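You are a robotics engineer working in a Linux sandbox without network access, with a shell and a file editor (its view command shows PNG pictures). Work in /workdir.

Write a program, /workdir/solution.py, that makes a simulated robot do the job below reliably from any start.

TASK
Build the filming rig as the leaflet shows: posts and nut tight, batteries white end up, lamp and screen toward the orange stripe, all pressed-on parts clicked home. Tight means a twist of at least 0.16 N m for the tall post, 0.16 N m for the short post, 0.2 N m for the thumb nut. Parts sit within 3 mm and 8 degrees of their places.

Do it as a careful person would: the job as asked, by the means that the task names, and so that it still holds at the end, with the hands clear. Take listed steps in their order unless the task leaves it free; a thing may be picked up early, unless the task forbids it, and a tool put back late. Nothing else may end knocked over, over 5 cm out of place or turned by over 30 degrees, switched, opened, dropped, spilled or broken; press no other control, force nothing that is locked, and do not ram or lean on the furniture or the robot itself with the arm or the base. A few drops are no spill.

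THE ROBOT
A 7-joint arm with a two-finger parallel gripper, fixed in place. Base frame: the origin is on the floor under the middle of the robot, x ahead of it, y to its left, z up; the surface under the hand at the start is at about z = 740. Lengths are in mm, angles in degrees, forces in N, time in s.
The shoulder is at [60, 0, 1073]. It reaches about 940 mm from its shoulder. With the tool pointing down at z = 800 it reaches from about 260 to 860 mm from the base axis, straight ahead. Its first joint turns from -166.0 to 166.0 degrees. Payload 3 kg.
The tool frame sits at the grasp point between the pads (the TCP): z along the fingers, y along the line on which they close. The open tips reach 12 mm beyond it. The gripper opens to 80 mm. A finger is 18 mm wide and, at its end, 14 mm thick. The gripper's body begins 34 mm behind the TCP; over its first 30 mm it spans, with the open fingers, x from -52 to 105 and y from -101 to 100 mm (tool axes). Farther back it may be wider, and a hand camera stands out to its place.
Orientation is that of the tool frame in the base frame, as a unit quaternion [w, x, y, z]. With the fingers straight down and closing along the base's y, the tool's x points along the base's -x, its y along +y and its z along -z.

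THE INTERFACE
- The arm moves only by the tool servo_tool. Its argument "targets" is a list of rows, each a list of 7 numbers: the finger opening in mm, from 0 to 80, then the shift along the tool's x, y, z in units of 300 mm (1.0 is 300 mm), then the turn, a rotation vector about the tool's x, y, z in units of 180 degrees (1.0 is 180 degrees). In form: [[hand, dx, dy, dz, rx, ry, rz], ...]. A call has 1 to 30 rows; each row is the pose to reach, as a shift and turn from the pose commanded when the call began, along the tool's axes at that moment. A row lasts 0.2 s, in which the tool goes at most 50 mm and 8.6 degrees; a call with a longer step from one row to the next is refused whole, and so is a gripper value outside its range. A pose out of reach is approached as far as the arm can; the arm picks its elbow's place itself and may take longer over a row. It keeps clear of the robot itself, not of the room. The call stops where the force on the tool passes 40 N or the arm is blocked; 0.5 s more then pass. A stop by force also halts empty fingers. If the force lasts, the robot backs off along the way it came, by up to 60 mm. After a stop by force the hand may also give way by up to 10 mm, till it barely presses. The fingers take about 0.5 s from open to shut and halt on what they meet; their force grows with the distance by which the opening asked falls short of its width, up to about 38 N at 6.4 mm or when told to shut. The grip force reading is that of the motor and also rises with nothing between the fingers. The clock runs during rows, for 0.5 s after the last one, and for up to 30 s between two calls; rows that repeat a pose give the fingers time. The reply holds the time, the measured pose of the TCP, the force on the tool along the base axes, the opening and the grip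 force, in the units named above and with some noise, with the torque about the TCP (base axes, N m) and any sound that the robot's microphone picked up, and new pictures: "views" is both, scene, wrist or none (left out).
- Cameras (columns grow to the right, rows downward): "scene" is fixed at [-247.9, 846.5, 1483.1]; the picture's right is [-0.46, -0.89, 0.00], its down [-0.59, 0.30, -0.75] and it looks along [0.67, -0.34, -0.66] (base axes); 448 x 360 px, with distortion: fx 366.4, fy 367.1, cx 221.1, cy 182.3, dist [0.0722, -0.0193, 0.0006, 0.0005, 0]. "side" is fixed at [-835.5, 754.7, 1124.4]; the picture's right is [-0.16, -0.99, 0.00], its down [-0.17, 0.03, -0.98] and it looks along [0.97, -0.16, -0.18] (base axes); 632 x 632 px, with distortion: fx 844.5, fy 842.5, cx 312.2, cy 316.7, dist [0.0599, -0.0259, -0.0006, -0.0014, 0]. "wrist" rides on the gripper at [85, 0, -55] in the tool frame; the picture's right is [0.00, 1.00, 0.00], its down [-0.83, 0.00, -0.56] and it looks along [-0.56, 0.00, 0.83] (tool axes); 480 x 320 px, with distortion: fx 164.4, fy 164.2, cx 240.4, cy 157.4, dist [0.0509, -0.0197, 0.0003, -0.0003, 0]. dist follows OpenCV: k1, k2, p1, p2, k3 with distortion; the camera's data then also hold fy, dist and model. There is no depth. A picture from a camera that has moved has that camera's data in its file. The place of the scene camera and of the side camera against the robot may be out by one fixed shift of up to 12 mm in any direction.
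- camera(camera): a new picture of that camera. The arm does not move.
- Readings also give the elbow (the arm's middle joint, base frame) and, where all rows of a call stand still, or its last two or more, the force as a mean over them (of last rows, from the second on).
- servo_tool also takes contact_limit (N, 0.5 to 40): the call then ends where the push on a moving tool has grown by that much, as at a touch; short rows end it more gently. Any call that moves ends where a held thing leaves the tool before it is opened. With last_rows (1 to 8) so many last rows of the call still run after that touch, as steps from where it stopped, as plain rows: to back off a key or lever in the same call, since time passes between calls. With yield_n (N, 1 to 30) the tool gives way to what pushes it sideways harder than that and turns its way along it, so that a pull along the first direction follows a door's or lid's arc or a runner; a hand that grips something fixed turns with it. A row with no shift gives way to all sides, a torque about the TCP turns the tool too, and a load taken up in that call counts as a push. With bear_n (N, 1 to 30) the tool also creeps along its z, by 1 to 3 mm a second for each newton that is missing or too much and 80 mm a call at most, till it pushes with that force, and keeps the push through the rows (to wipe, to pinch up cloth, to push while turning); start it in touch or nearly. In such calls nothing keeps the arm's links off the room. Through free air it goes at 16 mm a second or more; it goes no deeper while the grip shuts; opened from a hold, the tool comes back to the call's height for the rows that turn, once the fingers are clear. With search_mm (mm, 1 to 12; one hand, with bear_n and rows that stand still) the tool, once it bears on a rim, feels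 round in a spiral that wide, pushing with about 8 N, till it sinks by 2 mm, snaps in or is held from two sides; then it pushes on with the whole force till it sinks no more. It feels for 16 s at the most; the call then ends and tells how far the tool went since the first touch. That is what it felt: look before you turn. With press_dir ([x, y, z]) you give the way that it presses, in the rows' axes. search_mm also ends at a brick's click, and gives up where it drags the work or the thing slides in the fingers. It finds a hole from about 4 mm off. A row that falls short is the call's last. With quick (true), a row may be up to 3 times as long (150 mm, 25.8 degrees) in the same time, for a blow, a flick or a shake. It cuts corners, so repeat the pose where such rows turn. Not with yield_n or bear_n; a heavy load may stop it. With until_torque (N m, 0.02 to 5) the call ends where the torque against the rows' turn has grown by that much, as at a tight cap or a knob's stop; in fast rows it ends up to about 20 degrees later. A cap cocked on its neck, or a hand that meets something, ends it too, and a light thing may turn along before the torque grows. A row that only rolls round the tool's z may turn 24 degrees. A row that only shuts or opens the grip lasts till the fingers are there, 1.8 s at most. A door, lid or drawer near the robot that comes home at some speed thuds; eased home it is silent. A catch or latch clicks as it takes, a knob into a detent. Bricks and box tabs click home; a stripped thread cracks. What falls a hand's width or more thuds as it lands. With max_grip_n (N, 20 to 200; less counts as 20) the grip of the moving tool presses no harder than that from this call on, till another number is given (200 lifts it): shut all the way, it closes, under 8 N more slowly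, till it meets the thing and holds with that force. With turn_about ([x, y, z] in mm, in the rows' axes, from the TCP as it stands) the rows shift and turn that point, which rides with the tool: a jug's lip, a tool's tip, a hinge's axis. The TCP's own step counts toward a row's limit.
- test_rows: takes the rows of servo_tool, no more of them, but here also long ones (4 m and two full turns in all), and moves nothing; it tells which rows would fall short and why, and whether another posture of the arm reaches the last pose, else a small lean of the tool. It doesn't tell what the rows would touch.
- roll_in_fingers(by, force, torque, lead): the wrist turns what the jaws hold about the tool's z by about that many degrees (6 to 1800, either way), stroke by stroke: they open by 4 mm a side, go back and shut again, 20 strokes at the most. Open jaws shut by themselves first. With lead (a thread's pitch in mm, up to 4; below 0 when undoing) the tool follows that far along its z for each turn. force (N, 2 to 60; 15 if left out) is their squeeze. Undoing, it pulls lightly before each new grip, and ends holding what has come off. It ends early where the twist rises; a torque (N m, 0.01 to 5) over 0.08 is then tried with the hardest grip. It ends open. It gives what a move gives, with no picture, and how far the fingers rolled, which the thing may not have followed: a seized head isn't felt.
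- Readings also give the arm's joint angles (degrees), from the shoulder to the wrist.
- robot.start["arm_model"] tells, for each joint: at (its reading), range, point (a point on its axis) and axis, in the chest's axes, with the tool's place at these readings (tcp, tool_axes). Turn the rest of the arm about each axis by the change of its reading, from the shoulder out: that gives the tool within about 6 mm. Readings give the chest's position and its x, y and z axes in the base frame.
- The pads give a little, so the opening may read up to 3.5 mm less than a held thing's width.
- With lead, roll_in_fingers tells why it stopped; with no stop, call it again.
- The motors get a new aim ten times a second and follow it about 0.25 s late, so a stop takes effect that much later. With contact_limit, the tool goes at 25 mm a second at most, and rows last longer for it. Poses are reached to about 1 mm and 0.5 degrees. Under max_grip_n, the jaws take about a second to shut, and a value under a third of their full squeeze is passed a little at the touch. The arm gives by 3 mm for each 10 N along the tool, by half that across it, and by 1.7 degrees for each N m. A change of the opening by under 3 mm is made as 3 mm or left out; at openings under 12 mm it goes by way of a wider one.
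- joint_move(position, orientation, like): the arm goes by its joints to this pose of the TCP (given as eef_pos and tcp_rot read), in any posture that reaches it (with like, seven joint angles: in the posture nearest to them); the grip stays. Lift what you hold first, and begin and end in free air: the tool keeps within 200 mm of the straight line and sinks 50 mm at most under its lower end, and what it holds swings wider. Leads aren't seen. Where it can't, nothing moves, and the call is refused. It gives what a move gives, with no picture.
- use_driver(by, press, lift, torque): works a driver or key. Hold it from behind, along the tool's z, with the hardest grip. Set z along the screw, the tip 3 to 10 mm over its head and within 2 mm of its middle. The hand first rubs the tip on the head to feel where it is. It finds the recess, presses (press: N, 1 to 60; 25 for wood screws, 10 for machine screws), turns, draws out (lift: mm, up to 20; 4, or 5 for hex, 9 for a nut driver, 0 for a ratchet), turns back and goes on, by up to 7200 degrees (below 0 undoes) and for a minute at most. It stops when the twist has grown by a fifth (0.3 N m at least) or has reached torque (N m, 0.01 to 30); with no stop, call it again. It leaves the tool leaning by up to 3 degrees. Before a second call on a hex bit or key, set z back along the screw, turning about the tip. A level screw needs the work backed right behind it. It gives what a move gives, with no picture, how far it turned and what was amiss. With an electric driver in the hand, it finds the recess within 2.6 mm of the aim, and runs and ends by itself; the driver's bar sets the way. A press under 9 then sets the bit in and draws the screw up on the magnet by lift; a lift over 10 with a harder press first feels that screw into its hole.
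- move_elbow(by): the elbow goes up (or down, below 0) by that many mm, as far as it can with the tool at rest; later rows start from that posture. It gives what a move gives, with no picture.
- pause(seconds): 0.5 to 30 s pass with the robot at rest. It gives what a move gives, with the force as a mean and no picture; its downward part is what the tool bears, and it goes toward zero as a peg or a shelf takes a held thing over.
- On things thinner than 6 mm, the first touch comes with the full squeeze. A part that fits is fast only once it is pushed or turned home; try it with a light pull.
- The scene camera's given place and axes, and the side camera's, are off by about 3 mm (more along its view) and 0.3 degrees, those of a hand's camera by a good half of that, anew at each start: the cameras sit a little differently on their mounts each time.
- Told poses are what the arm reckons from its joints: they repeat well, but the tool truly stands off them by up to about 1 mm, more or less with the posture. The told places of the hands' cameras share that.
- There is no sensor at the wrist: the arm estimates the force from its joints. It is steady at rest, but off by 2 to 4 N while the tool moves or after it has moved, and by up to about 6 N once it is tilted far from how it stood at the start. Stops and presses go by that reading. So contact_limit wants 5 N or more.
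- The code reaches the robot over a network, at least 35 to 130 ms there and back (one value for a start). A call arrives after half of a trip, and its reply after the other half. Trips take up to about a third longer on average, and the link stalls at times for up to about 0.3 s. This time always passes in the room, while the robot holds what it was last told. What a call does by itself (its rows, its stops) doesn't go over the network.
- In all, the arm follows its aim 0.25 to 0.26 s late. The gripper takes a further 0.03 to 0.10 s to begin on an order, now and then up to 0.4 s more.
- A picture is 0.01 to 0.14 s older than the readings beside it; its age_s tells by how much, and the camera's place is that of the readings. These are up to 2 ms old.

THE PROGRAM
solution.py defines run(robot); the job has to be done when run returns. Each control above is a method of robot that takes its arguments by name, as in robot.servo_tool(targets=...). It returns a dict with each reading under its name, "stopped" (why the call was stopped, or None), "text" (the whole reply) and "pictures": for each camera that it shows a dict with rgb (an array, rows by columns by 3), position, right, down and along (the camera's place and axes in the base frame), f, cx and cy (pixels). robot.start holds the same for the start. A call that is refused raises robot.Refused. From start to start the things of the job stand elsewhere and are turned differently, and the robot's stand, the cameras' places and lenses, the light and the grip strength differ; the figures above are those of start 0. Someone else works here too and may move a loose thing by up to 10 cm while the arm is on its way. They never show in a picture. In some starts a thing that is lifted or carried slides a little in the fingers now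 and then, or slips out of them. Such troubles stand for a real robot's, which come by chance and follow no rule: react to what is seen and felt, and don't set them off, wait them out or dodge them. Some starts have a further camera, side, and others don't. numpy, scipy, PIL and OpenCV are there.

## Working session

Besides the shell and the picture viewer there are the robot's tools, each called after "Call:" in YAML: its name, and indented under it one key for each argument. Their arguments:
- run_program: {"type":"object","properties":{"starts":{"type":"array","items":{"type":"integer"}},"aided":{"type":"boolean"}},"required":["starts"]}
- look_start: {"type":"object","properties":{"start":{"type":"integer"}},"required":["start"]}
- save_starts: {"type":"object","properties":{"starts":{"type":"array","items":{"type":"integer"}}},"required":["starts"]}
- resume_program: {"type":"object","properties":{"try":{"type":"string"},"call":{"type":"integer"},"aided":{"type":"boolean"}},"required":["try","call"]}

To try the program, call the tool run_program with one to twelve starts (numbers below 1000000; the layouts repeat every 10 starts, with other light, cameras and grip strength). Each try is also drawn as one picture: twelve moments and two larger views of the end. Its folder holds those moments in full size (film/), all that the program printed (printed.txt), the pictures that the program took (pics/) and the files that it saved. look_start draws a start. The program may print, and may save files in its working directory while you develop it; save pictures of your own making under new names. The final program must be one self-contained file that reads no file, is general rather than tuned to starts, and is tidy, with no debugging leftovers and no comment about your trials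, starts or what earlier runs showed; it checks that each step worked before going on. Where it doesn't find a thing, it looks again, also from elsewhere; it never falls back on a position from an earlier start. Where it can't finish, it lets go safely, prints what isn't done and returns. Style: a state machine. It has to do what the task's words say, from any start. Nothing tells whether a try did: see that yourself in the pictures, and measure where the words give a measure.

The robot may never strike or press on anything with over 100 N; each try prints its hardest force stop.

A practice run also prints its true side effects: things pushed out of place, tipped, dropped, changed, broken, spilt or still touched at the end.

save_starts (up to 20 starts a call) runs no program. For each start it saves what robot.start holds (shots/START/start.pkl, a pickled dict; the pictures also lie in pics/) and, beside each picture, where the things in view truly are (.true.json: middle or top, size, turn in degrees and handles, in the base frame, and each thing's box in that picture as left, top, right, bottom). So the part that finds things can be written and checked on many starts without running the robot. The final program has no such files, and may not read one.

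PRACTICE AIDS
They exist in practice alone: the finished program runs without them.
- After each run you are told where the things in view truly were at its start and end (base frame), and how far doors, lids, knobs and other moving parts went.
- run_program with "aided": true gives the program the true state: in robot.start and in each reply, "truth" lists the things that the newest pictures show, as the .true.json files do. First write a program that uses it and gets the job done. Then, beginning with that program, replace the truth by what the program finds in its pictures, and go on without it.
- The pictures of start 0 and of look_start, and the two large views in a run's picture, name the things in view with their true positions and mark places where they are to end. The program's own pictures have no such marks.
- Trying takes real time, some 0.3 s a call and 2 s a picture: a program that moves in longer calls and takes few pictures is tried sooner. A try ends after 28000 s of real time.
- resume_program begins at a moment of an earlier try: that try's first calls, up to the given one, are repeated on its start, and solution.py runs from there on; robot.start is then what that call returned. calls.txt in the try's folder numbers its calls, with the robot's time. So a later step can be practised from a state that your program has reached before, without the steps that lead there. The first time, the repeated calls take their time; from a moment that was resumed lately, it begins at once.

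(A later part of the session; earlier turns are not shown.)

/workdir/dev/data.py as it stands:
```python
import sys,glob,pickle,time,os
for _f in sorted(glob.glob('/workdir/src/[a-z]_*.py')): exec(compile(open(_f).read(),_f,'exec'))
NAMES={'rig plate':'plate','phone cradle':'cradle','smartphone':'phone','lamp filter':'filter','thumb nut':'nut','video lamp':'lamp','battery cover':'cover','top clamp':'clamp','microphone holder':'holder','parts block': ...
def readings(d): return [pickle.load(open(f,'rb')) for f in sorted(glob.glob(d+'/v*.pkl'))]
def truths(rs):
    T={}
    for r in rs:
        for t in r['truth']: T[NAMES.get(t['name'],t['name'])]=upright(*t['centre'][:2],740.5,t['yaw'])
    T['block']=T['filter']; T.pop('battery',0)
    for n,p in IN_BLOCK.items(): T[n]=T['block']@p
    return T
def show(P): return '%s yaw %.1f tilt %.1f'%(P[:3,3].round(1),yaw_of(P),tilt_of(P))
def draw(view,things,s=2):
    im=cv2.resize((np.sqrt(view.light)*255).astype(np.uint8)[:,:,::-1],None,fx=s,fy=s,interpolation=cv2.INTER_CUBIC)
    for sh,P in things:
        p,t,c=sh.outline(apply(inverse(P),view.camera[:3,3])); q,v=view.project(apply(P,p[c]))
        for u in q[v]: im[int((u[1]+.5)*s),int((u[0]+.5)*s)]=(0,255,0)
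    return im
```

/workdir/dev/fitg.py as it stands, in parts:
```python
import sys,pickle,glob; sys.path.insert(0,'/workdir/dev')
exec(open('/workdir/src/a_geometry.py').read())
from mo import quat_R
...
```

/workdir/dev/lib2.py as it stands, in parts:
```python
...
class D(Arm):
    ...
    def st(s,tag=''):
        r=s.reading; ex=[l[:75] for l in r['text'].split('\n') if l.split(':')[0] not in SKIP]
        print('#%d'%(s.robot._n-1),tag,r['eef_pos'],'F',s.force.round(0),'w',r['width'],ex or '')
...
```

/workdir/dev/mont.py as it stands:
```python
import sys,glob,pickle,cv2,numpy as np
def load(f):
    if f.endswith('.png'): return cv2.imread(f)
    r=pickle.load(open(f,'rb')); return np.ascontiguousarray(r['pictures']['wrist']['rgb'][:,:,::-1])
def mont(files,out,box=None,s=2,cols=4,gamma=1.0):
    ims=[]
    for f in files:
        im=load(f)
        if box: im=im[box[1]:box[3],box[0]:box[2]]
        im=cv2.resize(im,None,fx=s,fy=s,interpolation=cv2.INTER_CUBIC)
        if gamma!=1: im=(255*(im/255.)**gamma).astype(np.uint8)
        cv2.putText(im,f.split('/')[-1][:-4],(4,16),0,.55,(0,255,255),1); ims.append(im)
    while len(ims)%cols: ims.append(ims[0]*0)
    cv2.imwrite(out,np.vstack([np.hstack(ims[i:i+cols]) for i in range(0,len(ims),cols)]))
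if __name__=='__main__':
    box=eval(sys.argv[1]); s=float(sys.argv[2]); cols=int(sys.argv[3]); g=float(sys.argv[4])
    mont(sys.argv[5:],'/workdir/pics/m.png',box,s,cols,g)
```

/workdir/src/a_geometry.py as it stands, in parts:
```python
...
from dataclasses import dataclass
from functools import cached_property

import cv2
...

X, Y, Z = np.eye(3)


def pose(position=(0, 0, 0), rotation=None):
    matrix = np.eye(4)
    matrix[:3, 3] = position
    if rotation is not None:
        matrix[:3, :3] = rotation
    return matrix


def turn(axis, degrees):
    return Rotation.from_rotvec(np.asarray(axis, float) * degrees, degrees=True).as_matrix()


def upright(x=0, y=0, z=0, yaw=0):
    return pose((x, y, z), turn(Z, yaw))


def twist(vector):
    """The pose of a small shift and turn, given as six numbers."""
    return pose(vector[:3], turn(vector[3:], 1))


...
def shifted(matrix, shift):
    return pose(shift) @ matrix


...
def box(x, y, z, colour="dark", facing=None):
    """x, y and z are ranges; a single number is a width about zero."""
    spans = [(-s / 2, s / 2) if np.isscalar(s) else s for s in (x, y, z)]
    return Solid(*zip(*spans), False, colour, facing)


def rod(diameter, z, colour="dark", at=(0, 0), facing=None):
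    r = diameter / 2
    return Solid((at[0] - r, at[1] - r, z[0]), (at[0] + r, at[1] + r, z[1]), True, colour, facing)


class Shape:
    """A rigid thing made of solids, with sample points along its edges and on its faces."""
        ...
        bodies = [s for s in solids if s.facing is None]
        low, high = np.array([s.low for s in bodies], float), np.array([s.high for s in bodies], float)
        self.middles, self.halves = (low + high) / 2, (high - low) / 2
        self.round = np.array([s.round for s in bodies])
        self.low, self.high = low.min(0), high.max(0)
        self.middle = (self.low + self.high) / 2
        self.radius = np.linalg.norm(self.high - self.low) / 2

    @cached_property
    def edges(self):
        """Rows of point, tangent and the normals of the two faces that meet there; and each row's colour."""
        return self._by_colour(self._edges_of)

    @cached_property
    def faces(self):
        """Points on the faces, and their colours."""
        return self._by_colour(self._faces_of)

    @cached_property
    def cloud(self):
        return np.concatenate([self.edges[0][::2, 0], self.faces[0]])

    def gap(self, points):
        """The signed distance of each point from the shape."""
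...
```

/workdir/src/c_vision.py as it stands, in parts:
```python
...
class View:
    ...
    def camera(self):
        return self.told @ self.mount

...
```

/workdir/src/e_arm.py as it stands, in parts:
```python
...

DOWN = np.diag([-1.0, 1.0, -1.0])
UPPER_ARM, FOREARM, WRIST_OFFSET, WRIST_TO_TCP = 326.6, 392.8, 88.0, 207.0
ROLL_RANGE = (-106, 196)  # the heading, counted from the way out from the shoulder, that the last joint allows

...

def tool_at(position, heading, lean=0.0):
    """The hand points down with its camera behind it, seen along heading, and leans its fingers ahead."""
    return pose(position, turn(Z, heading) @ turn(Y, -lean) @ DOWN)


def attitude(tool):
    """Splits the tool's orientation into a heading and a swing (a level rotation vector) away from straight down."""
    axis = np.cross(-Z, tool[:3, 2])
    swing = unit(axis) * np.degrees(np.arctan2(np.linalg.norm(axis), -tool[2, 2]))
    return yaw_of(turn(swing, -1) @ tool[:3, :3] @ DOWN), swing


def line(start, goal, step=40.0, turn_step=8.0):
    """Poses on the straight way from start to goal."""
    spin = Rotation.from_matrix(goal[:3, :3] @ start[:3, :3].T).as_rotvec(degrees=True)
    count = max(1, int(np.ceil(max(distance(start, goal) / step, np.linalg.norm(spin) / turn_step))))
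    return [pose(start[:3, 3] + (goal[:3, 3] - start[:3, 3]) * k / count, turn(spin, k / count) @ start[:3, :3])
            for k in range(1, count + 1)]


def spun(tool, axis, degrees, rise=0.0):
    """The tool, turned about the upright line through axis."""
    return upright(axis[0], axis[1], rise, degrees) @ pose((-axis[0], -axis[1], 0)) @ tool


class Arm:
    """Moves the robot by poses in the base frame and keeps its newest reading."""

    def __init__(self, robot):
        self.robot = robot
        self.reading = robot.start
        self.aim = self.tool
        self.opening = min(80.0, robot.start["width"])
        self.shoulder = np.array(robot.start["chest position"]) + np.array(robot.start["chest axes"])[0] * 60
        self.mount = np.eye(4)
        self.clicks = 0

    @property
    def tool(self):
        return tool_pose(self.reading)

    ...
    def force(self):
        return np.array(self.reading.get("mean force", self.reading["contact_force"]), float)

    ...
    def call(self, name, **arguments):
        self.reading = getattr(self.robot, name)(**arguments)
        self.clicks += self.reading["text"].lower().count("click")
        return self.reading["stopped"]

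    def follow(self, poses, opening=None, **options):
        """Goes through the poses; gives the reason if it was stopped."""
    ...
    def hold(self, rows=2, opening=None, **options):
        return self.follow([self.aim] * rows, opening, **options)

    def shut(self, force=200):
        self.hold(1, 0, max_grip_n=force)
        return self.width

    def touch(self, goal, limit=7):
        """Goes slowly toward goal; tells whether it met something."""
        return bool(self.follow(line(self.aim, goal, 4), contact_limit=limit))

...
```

Call:
resume_program:
  try: "015_start7"
  call: 303
  aided: true

```text
start 7: the program ran to its end; ended at 697 s after 51 calls; force stops 0; side effects: none; picture: runs/024_start7/film.png
truly, at the start (base frame, mm): rig plate middle [660.0, 150.0, 757.0], turned -90.0 degrees; phone cradle middle [604.0, 525.0, 788.0], turned -86.0 degrees; smartphone middle [804.0, -194.0, 781.0], turned -59.0 degrees; microphone middle [751.0, -285.0, 795.0], turned -59.0 degrees; lamp filter middle [763.0, -219.0, 790.0], turned -59.0 degrees; battery middle [694.0, -191.0, 770.0], turned -59.0 degrees; battery middle [720.0, -233.0, 770.0], turned -59.0 degrees; tall post middle [602.0, 363.0, 776.0], turned 99.0 degrees; short post middle [386.0, 18.0, 764.0], turned 84.0 degrees; thumb nut middle [475.0, 265.0, 749.0], turned 78.0 degrees; video lamp middle [675.0, 383.0, 777.0], turned -106.0 degrees; battery cover middle [497.0, 347.0, 749.0], turned -123.0 degrees; top clamp middle [542.0, 236.0, 751.0], turned -107.0 degrees; microphone holder middle [536.0, -109.0, 762.0], turned -85.0 degrees; windscreen middle [410.0, -151.0, 762.0], turned -70.0 degrees; parts block middle [763.0, -219.0, 752.0],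 turned -59.0 degrees
truly, at the end (base frame, mm): rig plate middle [658.0, 151.0, 757.0], turned -90.0 degrees; phone cradle middle [656.0, 151.0, 799.0], turned -91.0 degrees; smartphone middle [804.0, -194.0, 781.0], turned -59.0 degrees; microphone middle [751.0, -285.0, 795.0], turned -59.0 degrees; lamp filter middle [763.0, -219.0, 790.0], turned -59.0 degrees; battery middle [694.0, -191.0, 770.0], turned -59.0 degrees; battery middle [720.0, -233.0, 770.0], turned -59.0 degrees; tall post middle [667.0, 286.0, 788.0], turned 99.0 degrees; short post middle [668.0, 16.0, 775.0], turned 86.0 degrees; thumb nut middle [636.0, 151.0, 772.0], turned 102.0 degrees; video lamp middle [675.0, 383.0, 777.0], turned -106.0 degrees; battery cover middle [497.0, 347.0, 749.0], turned -123.0 degrees; top clamp middle [542.0, 236.0, 751.0], turned -107.0 degrees; microphone holder middle [536.0, -109.0, 762.0], turned -85.0 degrees; windscreen middle [410.0, -151.0, 762.0], turned -70.0 degrees; leaflet middle [859.0, 162.0, 873.0], turned -92.0 degrees
touch False
#9 j7 -182 -> -134  5.8s [636.8, 150.8, 784.8] F [-1. -0. -0.] w 38.4 ['fingers rolled: 50.0', 'strokes: 1']
    {(98.0, 764.0), (-91.0, 751.0)}
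#13 j7 -176 -> -129  5.8s [636.4, 150.4, 785.0] F [-0.  1. -0.] w 37.6 ['fingers rolled: 50.0', 'strokes: 1']
    {(48.0, 764.0), (-91.0, 751.0)}
#17 j7 -172 -> -126  6.0s [636.1, 150.6, 785.2] F [-1. -1.  0.] w 38.4 ['fingers rolled: 50.0', 'strokes: 1']
    {(-91.0, 751.0), (-2.0, 764.0)}
#21 j7 -169 -> -123  5.8s [636.5, 150.9, 785.2] F [ 0. -1. -0.] w 38.0 ['fingers rolled: 50.0', 'strokes: 1']
    {(-91.0, 751.0), (-53.0, 763.0)}
#25 j7 -167 -> -122  5.8s [636.9, 150.3, 785.3] F [-2. -0.  0.] w 37.6 ['fingers rolled: 50.0', 'strokes: 1']
    {(-91.0, 751.0), (-102.0, 763.0)}
#29 j7 -165 -> -122  6.1s [635.9, 150.5, 784.4] F [-1. -1. -0.] w 38.4 ['fingers rolled: 50.0', 'strokes: 1']
    {(-152.0, 763.0), (-91.0, 751.0)}
#33 j7 -165 -> -121  5.8s [636.6, 150.9, 785.0] F [-1. -0. -0.] w 38.0 ['fingers rolled: 50.0', 'strokes: 1']
    {(158.0, 763.0), (-91.0, 751.0)}
#37 j7 -166 -> -122  5.8s [636.4, 150.7, 785.1] F [-1. -1. -1.] w 38.0 ['fingers rolled: 50.0', 'strokes: 1']
    {(113.0, 763.0), (-91.0, 751.0)}
#41 j7 -165 -> -139  12.3s [636.2, 150.3, 784.5] F [-2. -0.  1.] w 38.4 ['fingers rolled: 21.0', 'strokes: 2', 'stopped: the twist at the wrist rose to the torque asked for']
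    {(103.0, 763.0), (-91.0, 751.0)}
#45 j7 -164 -> -148  14.4s [636.4, 150.3, 784.3] F [-2.  0. -1.] w 37.2 ['fingers rolled: 50.0', 'strokes: 2']
    {(-91.0, 751.0), (102.0, 763.0)}
#49 j7 -164 -> -147  13.8s [637.0, 150.3, 785.7] F [-0. -2. -1.] w 37.2 ['fingers rolled: 50.0', 'strokes: 2']
    {(-91.0, 751.0), (102.0, 763.0)}
```

```bash
cd /workdir; cat > solution.py <<'E'
exec(open('/workdir/dev/lib2.py').read())
def run(robot):
    a=D(robot); axis=np.array([636.5,150.6]); a.opening=36
    def nut(): return {q['yaw'] for q in robot.camera(camera='wrist')['truth']+robot.camera(camera='scene')['truth'] if q['name']=='thumb nut'}
    for z,f,sgn in ((785,0,1),(785,20,1),(785,200,1),(779,20,1),(779,200,1),(779,200,1),(779,200,1),(779,0,-1),(779,20,-1)):
        h0=205 if sgn>0 else 155
        a.fly(line(a.aim,tool_at([*axis,z],h0)),36); a.fly([a.aim])
        if f: a.shut(f)
        m=[]
        for k in range(1,17):
            a.follow([tool_at([*axis,z],h0-3*k*sgn)]); m.append(a.reading['moment'][2])
            if 'heard' in a.reading['text']: a.st()
        print(z,f,sgn,'grip',a.reading['gripper_force'],'mean %.3f sd %.2f'%(np.mean(m[3:]),np.std(m[3:])),np.round(m[:8],2),nut()); a.hold(1,36)
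E
```

```text
(no output)
```

Call:
resume_program:
  try: "024_start7"
  call: 354
  aided: true

```text
start 7: the program ran to its end; ended at 854 s after 196 calls; force stops 0; side effects: none; picture: runs/025_start7/film.png
truly, at the start (base frame, mm): rig plate middle [660.0, 150.0, 757.0], turned -90.0 degrees; phone cradle middle [604.0, 525.0, 788.0], turned -86.0 degrees; smartphone middle [804.0, -194.0, 781.0], turned -59.0 degrees; microphone middle [751.0, -285.0, 795.0], turned -59.0 degrees; lamp filter middle [763.0, -219.0, 790.0], turned -59.0 degrees; battery middle [694.0, -191.0, 770.0], turned -59.0 degrees; battery middle [720.0, -233.0, 770.0], turned -59.0 degrees; tall post middle [602.0, 363.0, 776.0], turned 99.0 degrees; short post middle [386.0, 18.0, 764.0], turned 84.0 degrees; thumb nut middle [475.0, 265.0, 749.0], turned 78.0 degrees; video lamp middle [675.0, 383.0, 777.0], turned -106.0 degrees; battery cover middle [497.0, 347.0, 749.0], turned -123.0 degrees; top clamp middle [542.0, 236.0, 751.0], turned -107.0 degrees; microphone holder middle [536.0, -109.0, 762.0], turned -85.0 degrees; windscreen middle [410.0, -151.0, 762.0], turned -70.0 degrees; parts block middle [763.0, -219.0, 752.0], turned -59.0 degrees
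truly, at the end (base frame, mm): rig plate middle [658.0, 151.0, 757.0], turned -90.0 degrees; phone cradle middle [656.0, 151.0, 799.0], turned -91.0 degrees; microphone middle [751.0, -285.0, 795.0], turned -59.0 degrees; lamp filter middle [763.0, -219.0, 790.0], turned -59.0 degrees; battery middle [694.0, -191.0, 770.0], turned -59.0 degrees; battery middle [720.0, -233.0, 770.0], turned -59.0 degrees; tall post middle [667.0, 286.0, 788.0], turned 99.0 degrees; short post middle [668.0, 16.0, 775.0], turned 86.0 degrees; thumb nut middle [636.0, 151.0, 772.0], turned 92.0 degrees; video lamp middle [675.0, 383.0, 777.0], turned -106.0 degrees; battery cover middle [497.0, 347.0, 749.0], turned -123.0 degrees; top clamp middle [542.0, 236.0, 751.0], turned -107.0 degrees; microphone holder middle [536.0, -109.0, 762.0], turned -85.0 degrees; windscreen middle [410.0, -151.0, 762.0], turned -70.0 degrees; leaflet middle [859.0, 162.0, 873.0], turned -92.0 degrees; parts block middle [763.0, -219.0, 752.0], turned -59.0 degrees
785 0 1 grip 0.2 mean 0.070 sd 0.09 [-0.02 -0.02 -0.01 -0.09  0.01  0.06  0.15  0.16] {102.0}
785 20 1 grip 21.5 mean 0.148 sd 0.11 [ 0.08  0.13  0.24  0.17  0.2   0.22  0.05 -0.07] {101.0}
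785 200 1 grip 34.0 mean 0.152 sd 0.15 [0.22 0.36 0.24 0.25 0.05 0.03 0.07 0.  ] {98.0}
779 20 1 grip 21.4 mean 0.227 sd 0.13 [0.29 0.41 0.35 0.17 0.15 0.16 0.1  0.05] {97.0}
779 200 1 grip 34.2 mean 0.295 sd 0.10 [0.45 0.52 0.39 0.3  0.31 0.3  0.23 0.23] {94.0}
779 200 1 grip 33.8 mean 0.276 sd 0.16 [0.16 0.4  0.51 0.51 0.41 0.26 0.33 0.25] {93.0}
779 200 1 grip 33.5 mean 0.252 sd 0.12 [-0.25  0.35  0.47  0.49  0.38  0.1   0.1   0.24] {92.0}
779 0 -1 grip 0.1 mean 0.073 sd 0.07 [-0.13 -0.03 -0.04  0.04  0.1   0.14  0.18  0.1 ] {92.0}
779 20 -1 grip 17.9 mean -0.036 sd 0.09 [ 0.01 -0.01  0.   -0.15 -0.18 -0.13 -0.17  0.03] {92.0}
```

```bash
cd /workdir; python3 - <<'E'
exec(open('/workdir/dev/data.py').read())
cal=pickle.load(open('dev/cal.pkl','rb'))
import glob
ims=[]
for d,names in (('runs/018_start7',None),('runs/020_start7',None)):
    pass
fs=sorted(glob.glob('runs/022_start7/v*.pkl')); print([f[-7:-4] for f in fs])
E
python3 dev/mont.py "(120,40,360,280)" 1.9 4 0.8 $(ls runs/022_start7/v*.pkl | sed -n '3,10p')
```

```text
['005', '008', '011', '014', '020', '045', '048', '051', '054', '060', '082', '085', '091', '113', '116']
```

View /workdir/pics/m.png

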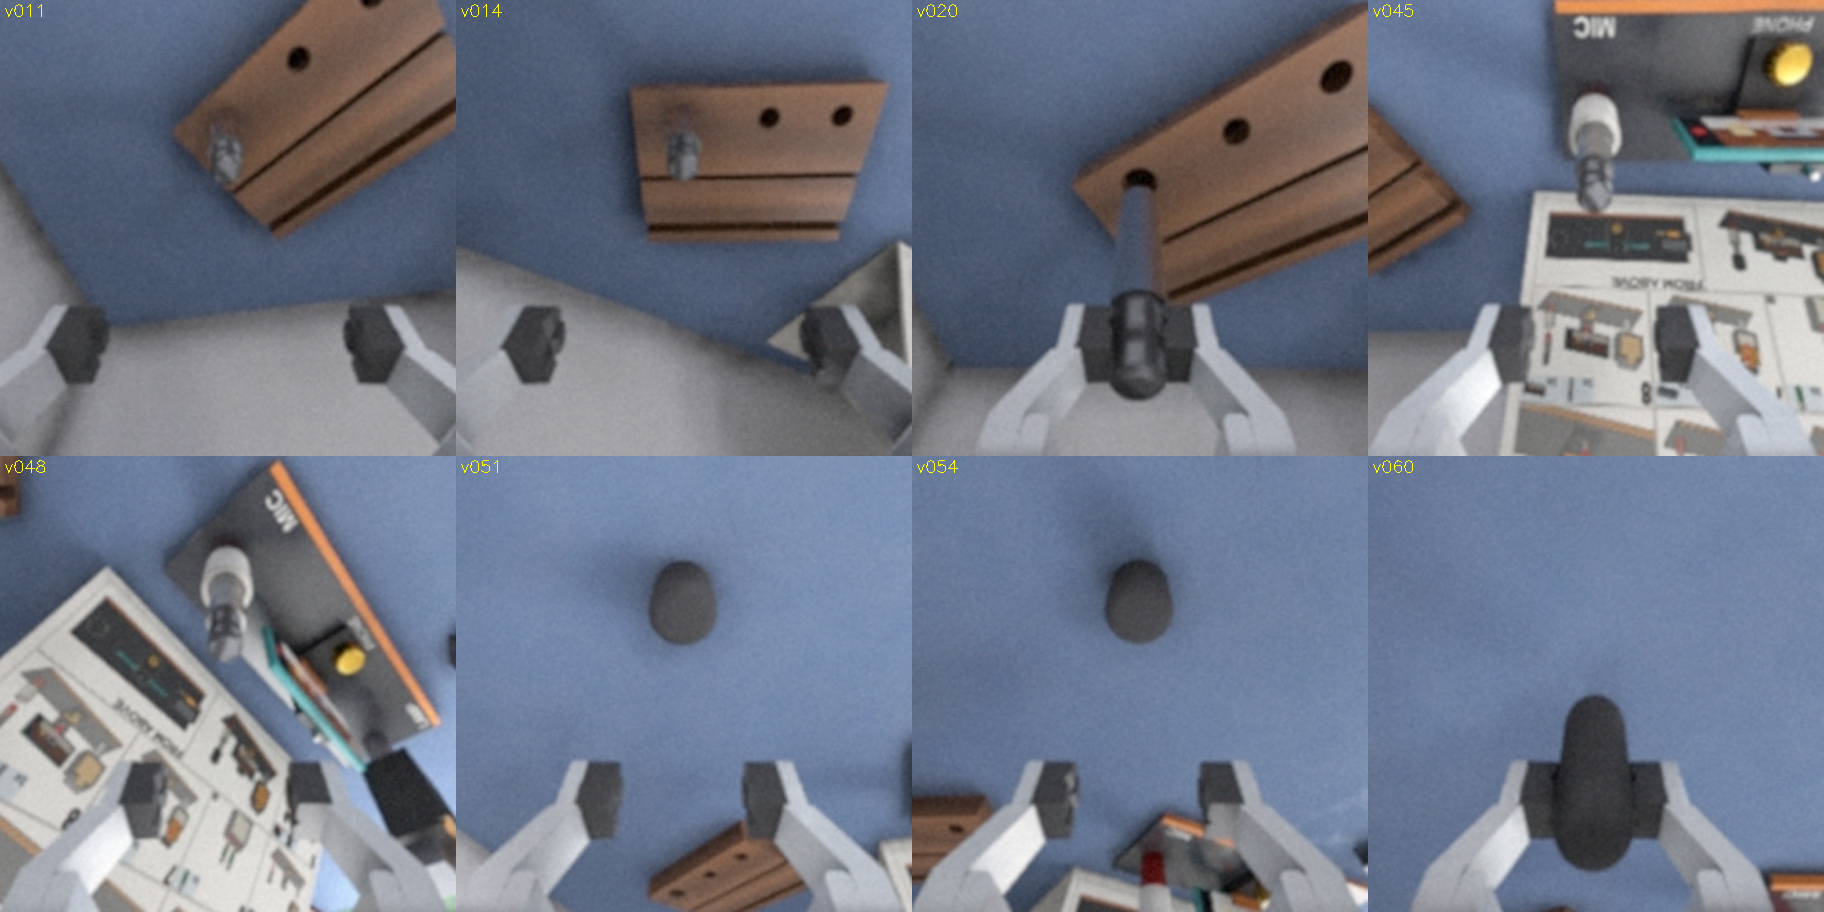

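```bash
cd /workdir; cat > src/b_parts.py <<'E'


# ---------------------------------------------------------------- the parts
# A part's frame lies at the middle of its foot; its front (stripe, screen, lip) faces -y.

UP, FRONT = (0, 0, 1), (0, -1, 0)
PLATE_TOP = 11.2
BOSS, LAMP_STUD, MIC_STUD = (0, -21.5), (-135, 10.5), (135, 10.5)

BATTERY = Shape(rod(14, (0, 36), "green"), rod(14, (36, 49), "white"), spacing=2)
SHAPES = {
    "plate": Shape(box(329.2, (-52.6, 59.8), (3, PLATE_TOP)), box(329, (-59.8, -52.6), (3, PLATE_TOP), "orange"),
                   rod(6.3, (PLATE_TOP, 23.4), "steel", LAMP_STUD), rod(6.3, (PLATE_TOP, 23.4), "steel", MIC_STUD),
                   box(12, (-27.5, -15.5), (PLATE_TOP, 21.7), "steel"), rod(6.3, (21.7, 33), "steel", BOSS)),
    "leaflet": Shape(box(423, (0, 3), (0, 305), "paper"), spacing=8),
    "block": Shape(box(170, 130, (0, 23.8), "wood"), box(168, 4, (23.8, 23.8), "any", UP),
                   box(168, (43.3, 52.7), (23.8, 23.8), "any", UP), rod(15.2, (23.8, 23.8), "any", (-60, -45), UP),
                   rod(15.2, (23.8, 23.8), "any", (-10, -45), UP)),
    "lamp": Shape(box(83.7, (-15.9, 24), (0, 75.2)), box(69.6, (-23.6, -15.9), (0, 8.5)),
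                  box((34.8, 41.85), (-23.6, -15.9), (0, 75)), box((-41.85, -34.8), (-23.6, -15.9), (0, 75)),
                  box(69.4, (-15.9, -15.9), (8.8, 71), "white", FRONT),
                  rod(15.2, (75.2, 75.2), at=(16, 8), facing=UP), rod(15.2, (75.2, 75.2), at=(-16, 8), facing=UP)),
    "cradle": Shape(box(44, (-35.4, 36), (0, 12.2)), box(44, (28.7, 36), (12.2, 83.8)),
                    box(43.6, (15, 19), (12.2, 23.2), "orange"), rod(5.8, (83.8, 95.3), "steel", (0, 32.3)),
                    box(13.4, (-25.7, -12.3), (12.2, 12.2), facing=UP)),
    "nut": Shape(rod(24.7, (0, 18.2), "gold"), spacing=2),
    "short post": Shape(rod(26.4, (0, 33.2), "red"), rod(12, (33.2, 47.4), "steel"), spacing=2),
    "holder": Shape(rod(31.8, (0, 45.1), "white"), rod(23.3, (45.1, 45.1), "any", facing=UP), spacing=2),
    "cover": Shape(box(59.5, 23.4, (0, 17.8), "grey"), spacing=2),
    "windscreen": Shape(rod(38, (0, 38.5)), rod(27, (38.5, 43.5)), spacing=2),
    "clamp": Shape(box(35.7, 27.8, (8.3, 22.2)), box(35.6, (-13.8, -9.3), (0, 8.3), "orange"),
                   box(35.7, (9.8, 13.9), (0, 8.3)), rod(7.4, (22.2, 22.2), at=(0, 5.1), facing=UP), spacing=2),
    "tall post": Shape(rod(25.6, (0, 58.6), "any"), rod(25.6, (58.6, 58.6), "steel", facing=UP),
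                       rod(11.5, (58.6, 72.6), "steel"), spacing=2),
    "left battery": BATTERY,
    "right battery": BATTERY,
    "filter": Shape(box(76, 3.2, (0, 68), "amber"), box(25.5, 3.2, (68, 73.4), "amber"),
                    box(25.5, 12, (73.4, 88), "amber")),
    "phone": Shape(box(146, 8.2, (0, 70.5), "teal"), box(140, (-4.1, -4.1), (3, 67.5), "any", FRONT)),
    "microphone": Shape(rod(19.8, (0, 72), "any"), rod(16, (72, 94)), rod(10, (94, 98.2)), spacing=2),
}
ROUND = {name for name, shape in SHAPES.items() if shape.round.all()}
LEANING = pose((0, 0, 4), turn(X, -30))  # how the leaflet stands
IN_BLOCK = {"left battery": upright(-60, -45, 6), "right battery": upright(-10, -45, 6),
            "microphone": upright(50, -45, 6), "filter": upright(0, 0, 6), "phone": upright(0, 48, 6)}


@dataclass(frozen=True)
class Grip:
    """Where the pads go, the width between them, and the axis along which they close (None: any level one)."""
    point: tuple
    width: float
    across: str = None
    force: float = 200
    squash: float = 3.5

    @property
    def opening(self):
        return min(self.width + 13, 80)

    def fits(self, width):
        return self.width - self.squash < width < self.width + 2.5

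    def grasps(self, leans):
        """Poses of the tool in the part's frame."""
        headings = {None: range(0, 360, 15), "x": (90, 270), "y": (0, 180)}[self.across]
        return [tool_at(self.point, heading, lean) for heading in headings for lean in leans]


@dataclass(frozen=True)
class Step:
    """How a part joins its base. Heights count from its seat: it meets the base at entry and sinks freely to rest."""
    base: str
    seat: tuple
    joint: str
    entry: float
    rest: float
    grips: tuple
    torque: float = 0
    shy: tuple = (0, 0, 0)  # keeps the part off its base on the way down to the entry


BATTERY_GRIPS = (Grip((0, 0, 49), 14),)
STEPS = {  # in the leaflet's order
    "tall post": Step("plate", (*LAMP_STUD, PLATE_TOP), "screw", 12.2, 4, (Grip((0, 0, 47), 25.6),), 0.28),
    "short post": Step("plate", (*MIC_STUD, PLATE_TOP), "screw", 12.2, 4, (Grip((0, 0, 23), 26.4),), 0.28),
    "cradle": Step("plate", (0, -2.5, PLATE_TOP), "slot", 22, 0,
                   (Grip((0, 32.3, 72), 44, "x"), Grip((0, 32.3, 73), 7.3, "y"))),
    "nut": Step("plate", (*BOSS, 23.3), "screw", 9.8, 6, (Grip((0, 0, 15.5), 24.7), Grip((0, 0, 17.5), 24.7)), 0.33),
    "lamp": Step("tall post", (0, -4.3, 59.5), "snap", 13.5, 3, (Grip((0, 4.3, 56), 39.9, "y"),)),
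    "holder": Step("short post", (0, 0, 34.5), "snap", 13, 6, (Grip((0, 0, 32), 31.8),)),
    "left battery": Step("lamp", (-16, 8, 37), "slot", 38, 3.5, BATTERY_GRIPS),
    "right battery": Step("lamp", (16, 8, 37), "slot", 38, 3.5, BATTERY_GRIPS),
    "filter": Step("lamp", (0, -18, 6), "slot", 69, 0, (Grip((0, 0, 84), 25.5, "x"), Grip((0, 0, 84), 12, "y"))),
    "cover": Step("lamp", (0, 8, 75.3), "snap", 11, 2, (Grip((0, 0, 15), 59.5, "x"), Grip((0, 0, 17.5), 59.5, "x"),
                                                        Grip((0, 0, 17.5), 23.4, "y"))),
    "phone": Step("cradle", (0, 24, 12), "slot", 11.5, 0, (Grip((-37, 0, 59), 8.2, "y"), Grip((37, 0, 59), 8.2, "y")),
                  shy=(0, -4, 0)),
    "microphone": Step("holder", (0, 0, 19), "slot", 26, 0, (Grip((0, 0, 86), 16),)),
    "windscreen": Step("microphone", (0, 0, 72), "snap", 26, 2, (Grip((0, 0, 29), 38, force=20, squash=18),)),
    "clamp": Step("cradle", (0, 27.1, 76.3), "snap", 11, 3, (Grip((0, 3.5, 21), 35.7, "x"),)),
}
STUD_GRIPS = [Grip((*stud, 28), 6.3) for stud in (LAMP_STUD, MIC_STUD)]
RAIL_GRIPS = [Grip((x, -32.5, z), 7, "x") for x in (-38.3, 38.3) for z in (45, 58)]
E
python3 - <<'E'
s=open('/workdir/src/a_geometry.py').read()
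s=s.replace("from functools import cached_property\n","from functools import cached_property, lru_cache\n")
s=s.replace('''X, Y, Z = np.eye(3)
''','''X, Y, Z = np.eye(3)
DOWN = np.diag([-1.0, 1.0, -1.0])
''')
s=s.replace('''def twist(vector):''','''def tool_at(position, heading, lean=0.0):
    """The hand points down with its camera behind it, seen along heading, and leans its fingers ahead."""
    return pose(position, turn(Z, heading) @ turn(Y, -lean) @ DOWN)


def twist(vector):''')
s=s.replace('''    @cached_property
    def cloud(self):
        return np.concatenate([self.edges[0][::2, 0], self.faces[0]])
''','''    @cached_property
    def cloud(self):
        return np.concatenate([self.edges[0][::2, 0], self.faces[0]])

    @cached_property
    def corners(self):
        return np.concatenate([self.middles + self.halves * signs for signs in itertools.product((1, -1), repeat=3)])
''')
open('/workdir/src/a_geometry.py','w').write(s)
s=open('/workdir/src/e_arm.py').read()
s=s.replace("DOWN = np.diag([-1.0, 1.0, -1.0])\n","")
a=s.index('def tool_at('); b=s.index('def attitude(')
s=s[:a]+s[b:]
a=s.index('def spun('); b=s.index('class Arm')
s=s[:a]+s[b:]
s=s.replace('''        self.mount = np.eye(4)
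        self.clicks = 0
''','''        self.snaps = 0
''')
s=s.replace('''self.clicks += self.reading["text"].lower().count("click")''','''self.snaps += any(sound in str(self.reading.get("heard")) for sound in ("snap", "click"))''')
a=s.index('    def touch(')
s=s[:a]+'''    def lower(self, goal, step=4.0):
        """Goes slowly down to goal or until it meets something; gives the height that is left."""
        for _ in range(4):
            before = self.tool[2, 3]
            stopped = self.follow(line(self.aim, goal, step), contact_limit=7)
            if not stopped or before - self.tool[2, 3] < 2:
                break
        return self.tool[2, 3] - goal[2, 3]

    def search(self, width):
        """Bears down lightly and feels round for the way in."""
        self.hold(5, bear_n=8, search_mm=width, press_dir=(self.aim[:3, :3].T @ -Z).tolist())
'''
s=s.replace('''                self.aim = self.tool
                return stopped''','''                self.aim = shifted(self.tool, -Z * GIVE * max(self.force[2] - 1, 0))
                return stopped''')
s=s.replace('''ROLL_RANGE =''','''GIVE = 0.3  # how far the arm yields to each newton along the tool
ROLL_RANGE =''')
open('/workdir/src/e_arm.py','w').write(s)
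E
grep -n "heard" runs/016_start7/printed.txt | head -3; python3 - <<'E'
import pickle,glob
for f in glob.glob('/workdir/runs/020_start7/v*.pkl'):
    r=pickle.load(open(f,'rb'))
    ks=set(r)-{'time','eef_pos','tcp_rot','contact_force','moment','width','gripper_force','joint angles','elbow','chest position','chest axes','pictures','truth','text'}
    print(f[-8:],{k:r[k] for k in ks})
E
```

```text
9:#34 bear 20 {} [667.6, 285.8, 866.8] F [-3. -0. 14.] w 39.9 ['heard: snap']
24:heard: snap
v031.pkl {'taken': '', "joints allow a turn about the tool's z of": [120.0, -260.0], 'stopped': None, 'stopped in row 5': 'it sank and bears again, or is held from two sides; the commanded pose is now the measured one', 'mean force': [-2.08, -1.41, 7.79], 'the tool went since the first touch': [-1.3, -1.0, 0.2]}
v011.pkl {'stopped': None, 'taken': '', 'mean force': [-1.61, -0.39, -0.31], "joints allow a turn about the tool's z of": [120.0, -280.0]}
v059.pkl {'stopped': None, 'taken': '', 'mean force': [-1.39, -0.95, -1.81], "joints allow a turn about the tool's z of": [200.0, -140.0]}
v050.pkl {'stopped': None, 'taken': '', 'mean force': [-1.15, -1.69, 0.06], "joints allow a turn about the tool's z of": [160.0, -180.0]}
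v042.pkl {'stopped': None, 'taken': '', "joints allow a turn about the tool's z of": [120.0, -260.0]}
v047.pkl {'stopped': None, 'taken': '', 'mean force': [-0.22, -1.32, 0.71], "joints allow a turn about the tool's z of": [100.0, -240.0]}
v014.pkl {'stopped': None, 'taken': '', 'mean force': [-0.04, -0.64, 0.03], "joints allow a turn about the tool's z of": [180.0, -220.0]}
v020.pkl {'stopped': None, 'taken': '', "joints allow a turn about the tool's z of": [90.0, -320.0]}
v027.pkl {'stopped': None, 'taken': '', "joints allow a turn about the tool's z of": [120.0, -260.0], 'stopped in row 5': "the force on the tool changed by as much as was asked; the commanded pose now lies on the row's line, as far along as the tool got"}
v063.pkl {'stopped': None, 'taken': '', "joints allow a turn about the tool's z of": [50.0, -340.0]}
v056.pkl {'stopped': None, 'taken': '', "joints allow a turn about the tool's z of": [90.0, -260.0]}
```

```bash
cd /workdir; ls; ls src dev; wc -l src/*.py; cat src/a_geometry.py
```

```text
dev
pics
runs
shots
solution.py
src
start0
dev:
__pycache__
cal.pkl
cal.py
col.py
data.py
det.py
f1.py
f1g.py
f2.py
fit0.py
fitg.py
geo.py
hand.py
lay.py
leaf.py
lib.py
lib2.py
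mo.py
mont.py

src:
a_geometry.py
b_parts.py
c_vision.py
d_search.py
e_arm.py
  232 src/a_geometry.py
  104 src/b_parts.py
  237 src/c_vision.py
   57 src/d_search.py
  138 src/e_arm.py
  768 total
"""Builds the filming rig with a 7-joint arm and its hand camera.

Lengths are in mm, angles in degrees. A pose is a 4 x 4 matrix in the robot's base frame.
"""
import itertools
from dataclasses import dataclass
from functools import cached_property, lru_cache

import cv2
import numpy as np
from scipy.spatial.transform import Rotation

# ---------------------------------------------------------------- geometry

X, Y, Z = np.eye(3)
DOWN = np.diag([-1.0, 1.0, -1.0])


def pose(position=(0, 0, 0), rotation=None):
    matrix = np.eye(4)
    matrix[:3, 3] = position
    if rotation is not None:
        matrix[:3, :3] = rotation
    return matrix


def turn(axis, degrees):
    return Rotation.from_rotvec(np.asarray(axis, float) * degrees, degrees=True).as_matrix()


def upright(x=0, y=0, z=0, yaw=0):
    return pose((x, y, z), turn(Z, yaw))


def tool_at(position, heading, lean=0.0):
    """The hand points down with its camera behind it, seen along heading, and leans its fingers ahead."""
    return pose(position, turn(Z, heading) @ turn(Y, -lean) @ DOWN)


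def twist(vector):
    """The pose of a small shift and turn, given as six numbers."""
    return pose(vector[:3], turn(vector[3:], 1))


def inverse(matrix):
    return pose(-matrix[:3, :3].T @ matrix[:3, 3], matrix[:3, :3].T)


def apply(matrix, points):
    return np.asarray(points, float) @ matrix[:3, :3].T + matrix[:3, 3]


def shifted(matrix, shift):
    return pose(shift) @ matrix


def unit(vectors):
    return vectors / np.maximum(np.linalg.norm(vectors, axis=-1, keepdims=True), 1e-9)


def wrap(angle, period=360):
    return (angle + period / 2) % period - period / 2


def direction(degrees):
    return np.array([np.cos(np.radians(degrees)), np.sin(np.radians(degrees)), 0.0])


def angle_of(vector):
    return float(np.degrees(np.arctan2(vector[1], vector[0])))


def yaw_of(matrix):
    return angle_of((matrix[0, 0] + matrix[1, 1], matrix[1, 0] - matrix[0, 1]))


def tilt_of(matrix):
    return float(np.degrees(np.arccos(np.clip(matrix[2, 2], -1, 1))))


def distance(a, b):
    return float(np.linalg.norm(a[:3, 3] - b[:3, 3]))


@dataclass(frozen=True)
class Solid:
    """A box, or a cylinder along z, with its colour. A flat one is a mark on a face."""
    low: tuple
    high: tuple
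    round: bool = False
    colour: str = "dark"
    facing: tuple = None


def box(x, y, z, colour="dark", facing=None):
    """x, y and z are ranges; a single number is a width about zero."""
    spans = [(-s / 2, s / 2) if np.isscalar(s) else s for s in (x, y, z)]
    return Solid(*zip(*spans), False, colour, facing)


def rod(diameter, z, colour="dark", at=(0, 0), facing=None):
    r = diameter / 2
    return Solid((at[0] - r, at[1] - r, z[0]), (at[0] + r, at[1] + r, z[1]), True, colour, facing)


class Shape:
    """A rigid thing made of solids, with sample points along its edges and on its faces."""

    def __init__(self, *solids, spacing=2.5):
        self.solids = solids
        self.spacing = spacing
        bodies = [s for s in solids if s.facing is None]
        low, high = np.array([s.low for s in bodies], float), np.array([s.high for s in bodies], float)
        self.middles, self.halves = (low + high) / 2, (high - low) / 2
        self.round = np.array([s.round for s in bodies])
        self.low, self.high = low.min(0), high.max(0)
        self.middle = (self.low + self.high) / 2
        self.radius = np.linalg.norm(self.high - self.low) / 2

    @cached_property
    def edges(self):
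        """Rows of point, tangent and the normals of the two faces that meet there; and each row's colour."""
        return self._by_colour(self._edges_of)

    @cached_property
    def faces(self):
        """Points on the faces, and their colours."""
        return self._by_colour(self._faces_of)

    @cached_property
    def cloud(self):
        return np.concatenate([self.edges[0][::2, 0], self.faces[0]])

    @cached_property
    def corners(self):
        return np.concatenate([self.middles + self.halves * signs for signs in itertools.product((1, -1), repeat=3)])

    def gap(self, points):
        """The signed distance of each point from the shape."""
        offsets = np.asarray(points, float)[:, None] - self.middles
        out = np.abs(offsets) - self.halves
        if self.round.any():
            out[:, self.round, 0] = np.hypot(*offsets[:, self.round, :2].T).T - self.halves[self.round, 0]
            out[:, self.round, 1] = -1e3
        return (np.linalg.norm(np.maximum(out, 0), axis=2) + np.minimum(out.max(2), 0)).min(1)

    def hits(self, origin, rays, shrink=0.0):
        """For each ray and solid, the multiple of the ray at which it enters; inf if it misses."""
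        start, halves = origin - self.middles, self.halves - shrink
        rays = np.where(np.abs(rays) < 1e-9, 1e-9, rays)[:, None]
        first, second = (-halves - start) / rays, (halves - start) / rays
        enter, leave = np.minimum(first, second).max(2), np.maximum(first, second).min(2)
        if self.round.any():
            a = (rays[..., :2] ** 2).sum(2)
            b = (rays[..., :2] * start[:, :2]).sum(2)
            square = b * b - a * ((start[:, :2] ** 2).sum(1) - halves[:, 0] ** 2)
            root = np.sqrt(np.maximum(square, 0))
            enter = np.where(self.round, np.maximum(enter, (-b - root) / a), enter)
            leave = np.where(self.round, np.minimum(leave, (-b + root) / a), leave)
        return np.where((enter < leave) & (enter > 0), enter, np.inf)

    def hides(self, origin, points, shrink=0.25):
        return self.hits(origin, points - origin, shrink).min(1) < 1

    def _fractions(self, length):
        count = int(np.clip(length / self.spacing + 0.37, 1, 40))
        return (np.arange(count) + 0.5) / count

    def _by_colour(self, sample):
        samples = [sample(solid) for solid in self.solids]
        return np.concatenate(samples), np.repeat([s.colour for s in self.solids], [len(s) for s in samples])

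    def _edges_of(self, solid):
        middle, half = np.add(solid.low, solid.high) / 2, np.subtract(solid.high, solid.low) / 2
        found = []
        if solid.round:
            for share in self._fractions(2.5 * np.pi * half[0]):
                out = direction(360 * share)
                found += [(middle + out * half[0] + Z * half[2] * side, np.cross(Z, out), out, Z * side)
                          for side in ((1, -1) if solid.facing is None else (1,))]
        else:
            for along, (a, b) in zip(range(3), ((1, 2), (2, 0), (0, 1))):
                sides = [(1,) if half[k] == 0 else (1, -1) for k in (a, b)]
                for sa, sb in itertools.product(*sides) if half[along] else ():
                    axis, na, nb = np.eye(3)[along], np.eye(3)[a] * sa, np.eye(3)[b] * sb
                    found += [(middle + (na + nb + axis * (2 * share - 1)) * half, axis, na, nb)
                              for share in self._fractions(2 * half[along])]
        found = np.array(found)
        if solid.facing is not None:
            found[:, 2] = found[:, 3] = solid.facing
        elif not any(s.colour != solid.colour for s in self.solids if s.facing is None and self._touch(s, solid)):
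            point, _, na, nb = found.transpose(1, 0, 2)
            covered = [self.gap(point + 0.3 * (na * i + nb * j)) < 0 for i, j in ((1, -1), (-1, 1), (1, 1))]
            found = found[np.sum(covered, axis=0) % 2 == 0]
        return found

    def _faces_of(self, solid):
        middle, half = np.add(solid.low, solid.high) / 2, np.subtract(solid.high, solid.low) / 2
        areas = 4 * np.roll(half, 1) * np.roll(half, 2)
        random = np.random.default_rng(0)
        count = int(4 * np.sqrt(areas.sum()))
        spots = random.uniform(-0.8, 0.8, (count, 3))
        sides = random.choice(3, count, p=areas / areas.sum())
        spots[np.arange(count), sides] = random.choice((-1, 1), count)
        if solid.round:
            spots[:, :2] = unit(spots[:, :2]) * np.abs(spots[:, :2]).max(1, keepdims=True)
        points = middle + spots * half
        for other in self.solids:
            if other is not solid and solid.facing is None:
                points = points[Shape(Solid(other.low, other.high, other.round)).gap(points) > 0.1]
        return points

    @staticmethod
    def _touch(a, b):
        return np.all(np.minimum(a.high, b.high) >= np.maximum(a.low, b.low))

    def outline(self, eye):
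        """Points and tangents of the edges that can be seen from eye."""
        point, tangent, na, nb = self.edges[0].transpose(1, 0, 2)
        sight = unit(eye - point)
        faces = np.maximum((na * sight).sum(1), (nb * sight).sum(1)) > 0.03
        points, tangents = [point[faces]], [tangent[faces]]
        for middle, half in zip(self.middles[self.round], self.halves[self.round]):
            toward = eye[:2] - middle[:2]
            if np.hypot(*toward) > half[0] * 1.05:
                spread = np.degrees(np.arccos(half[0] / np.hypot(*toward)))
                heights = np.outer(2 * self._fractions(2 * half[2]) - 1, Z * half[2])
                for side in (spread, -spread):
                    points.append(middle + direction(angle_of(toward) + side) * half[0] + heights)
                    tangents.append(np.tile(Z, (len(heights), 1)))
        points, tangents = np.concatenate(points), np.concatenate(tangents)
        return points, tangents, ~self.hides(eye, points)
```

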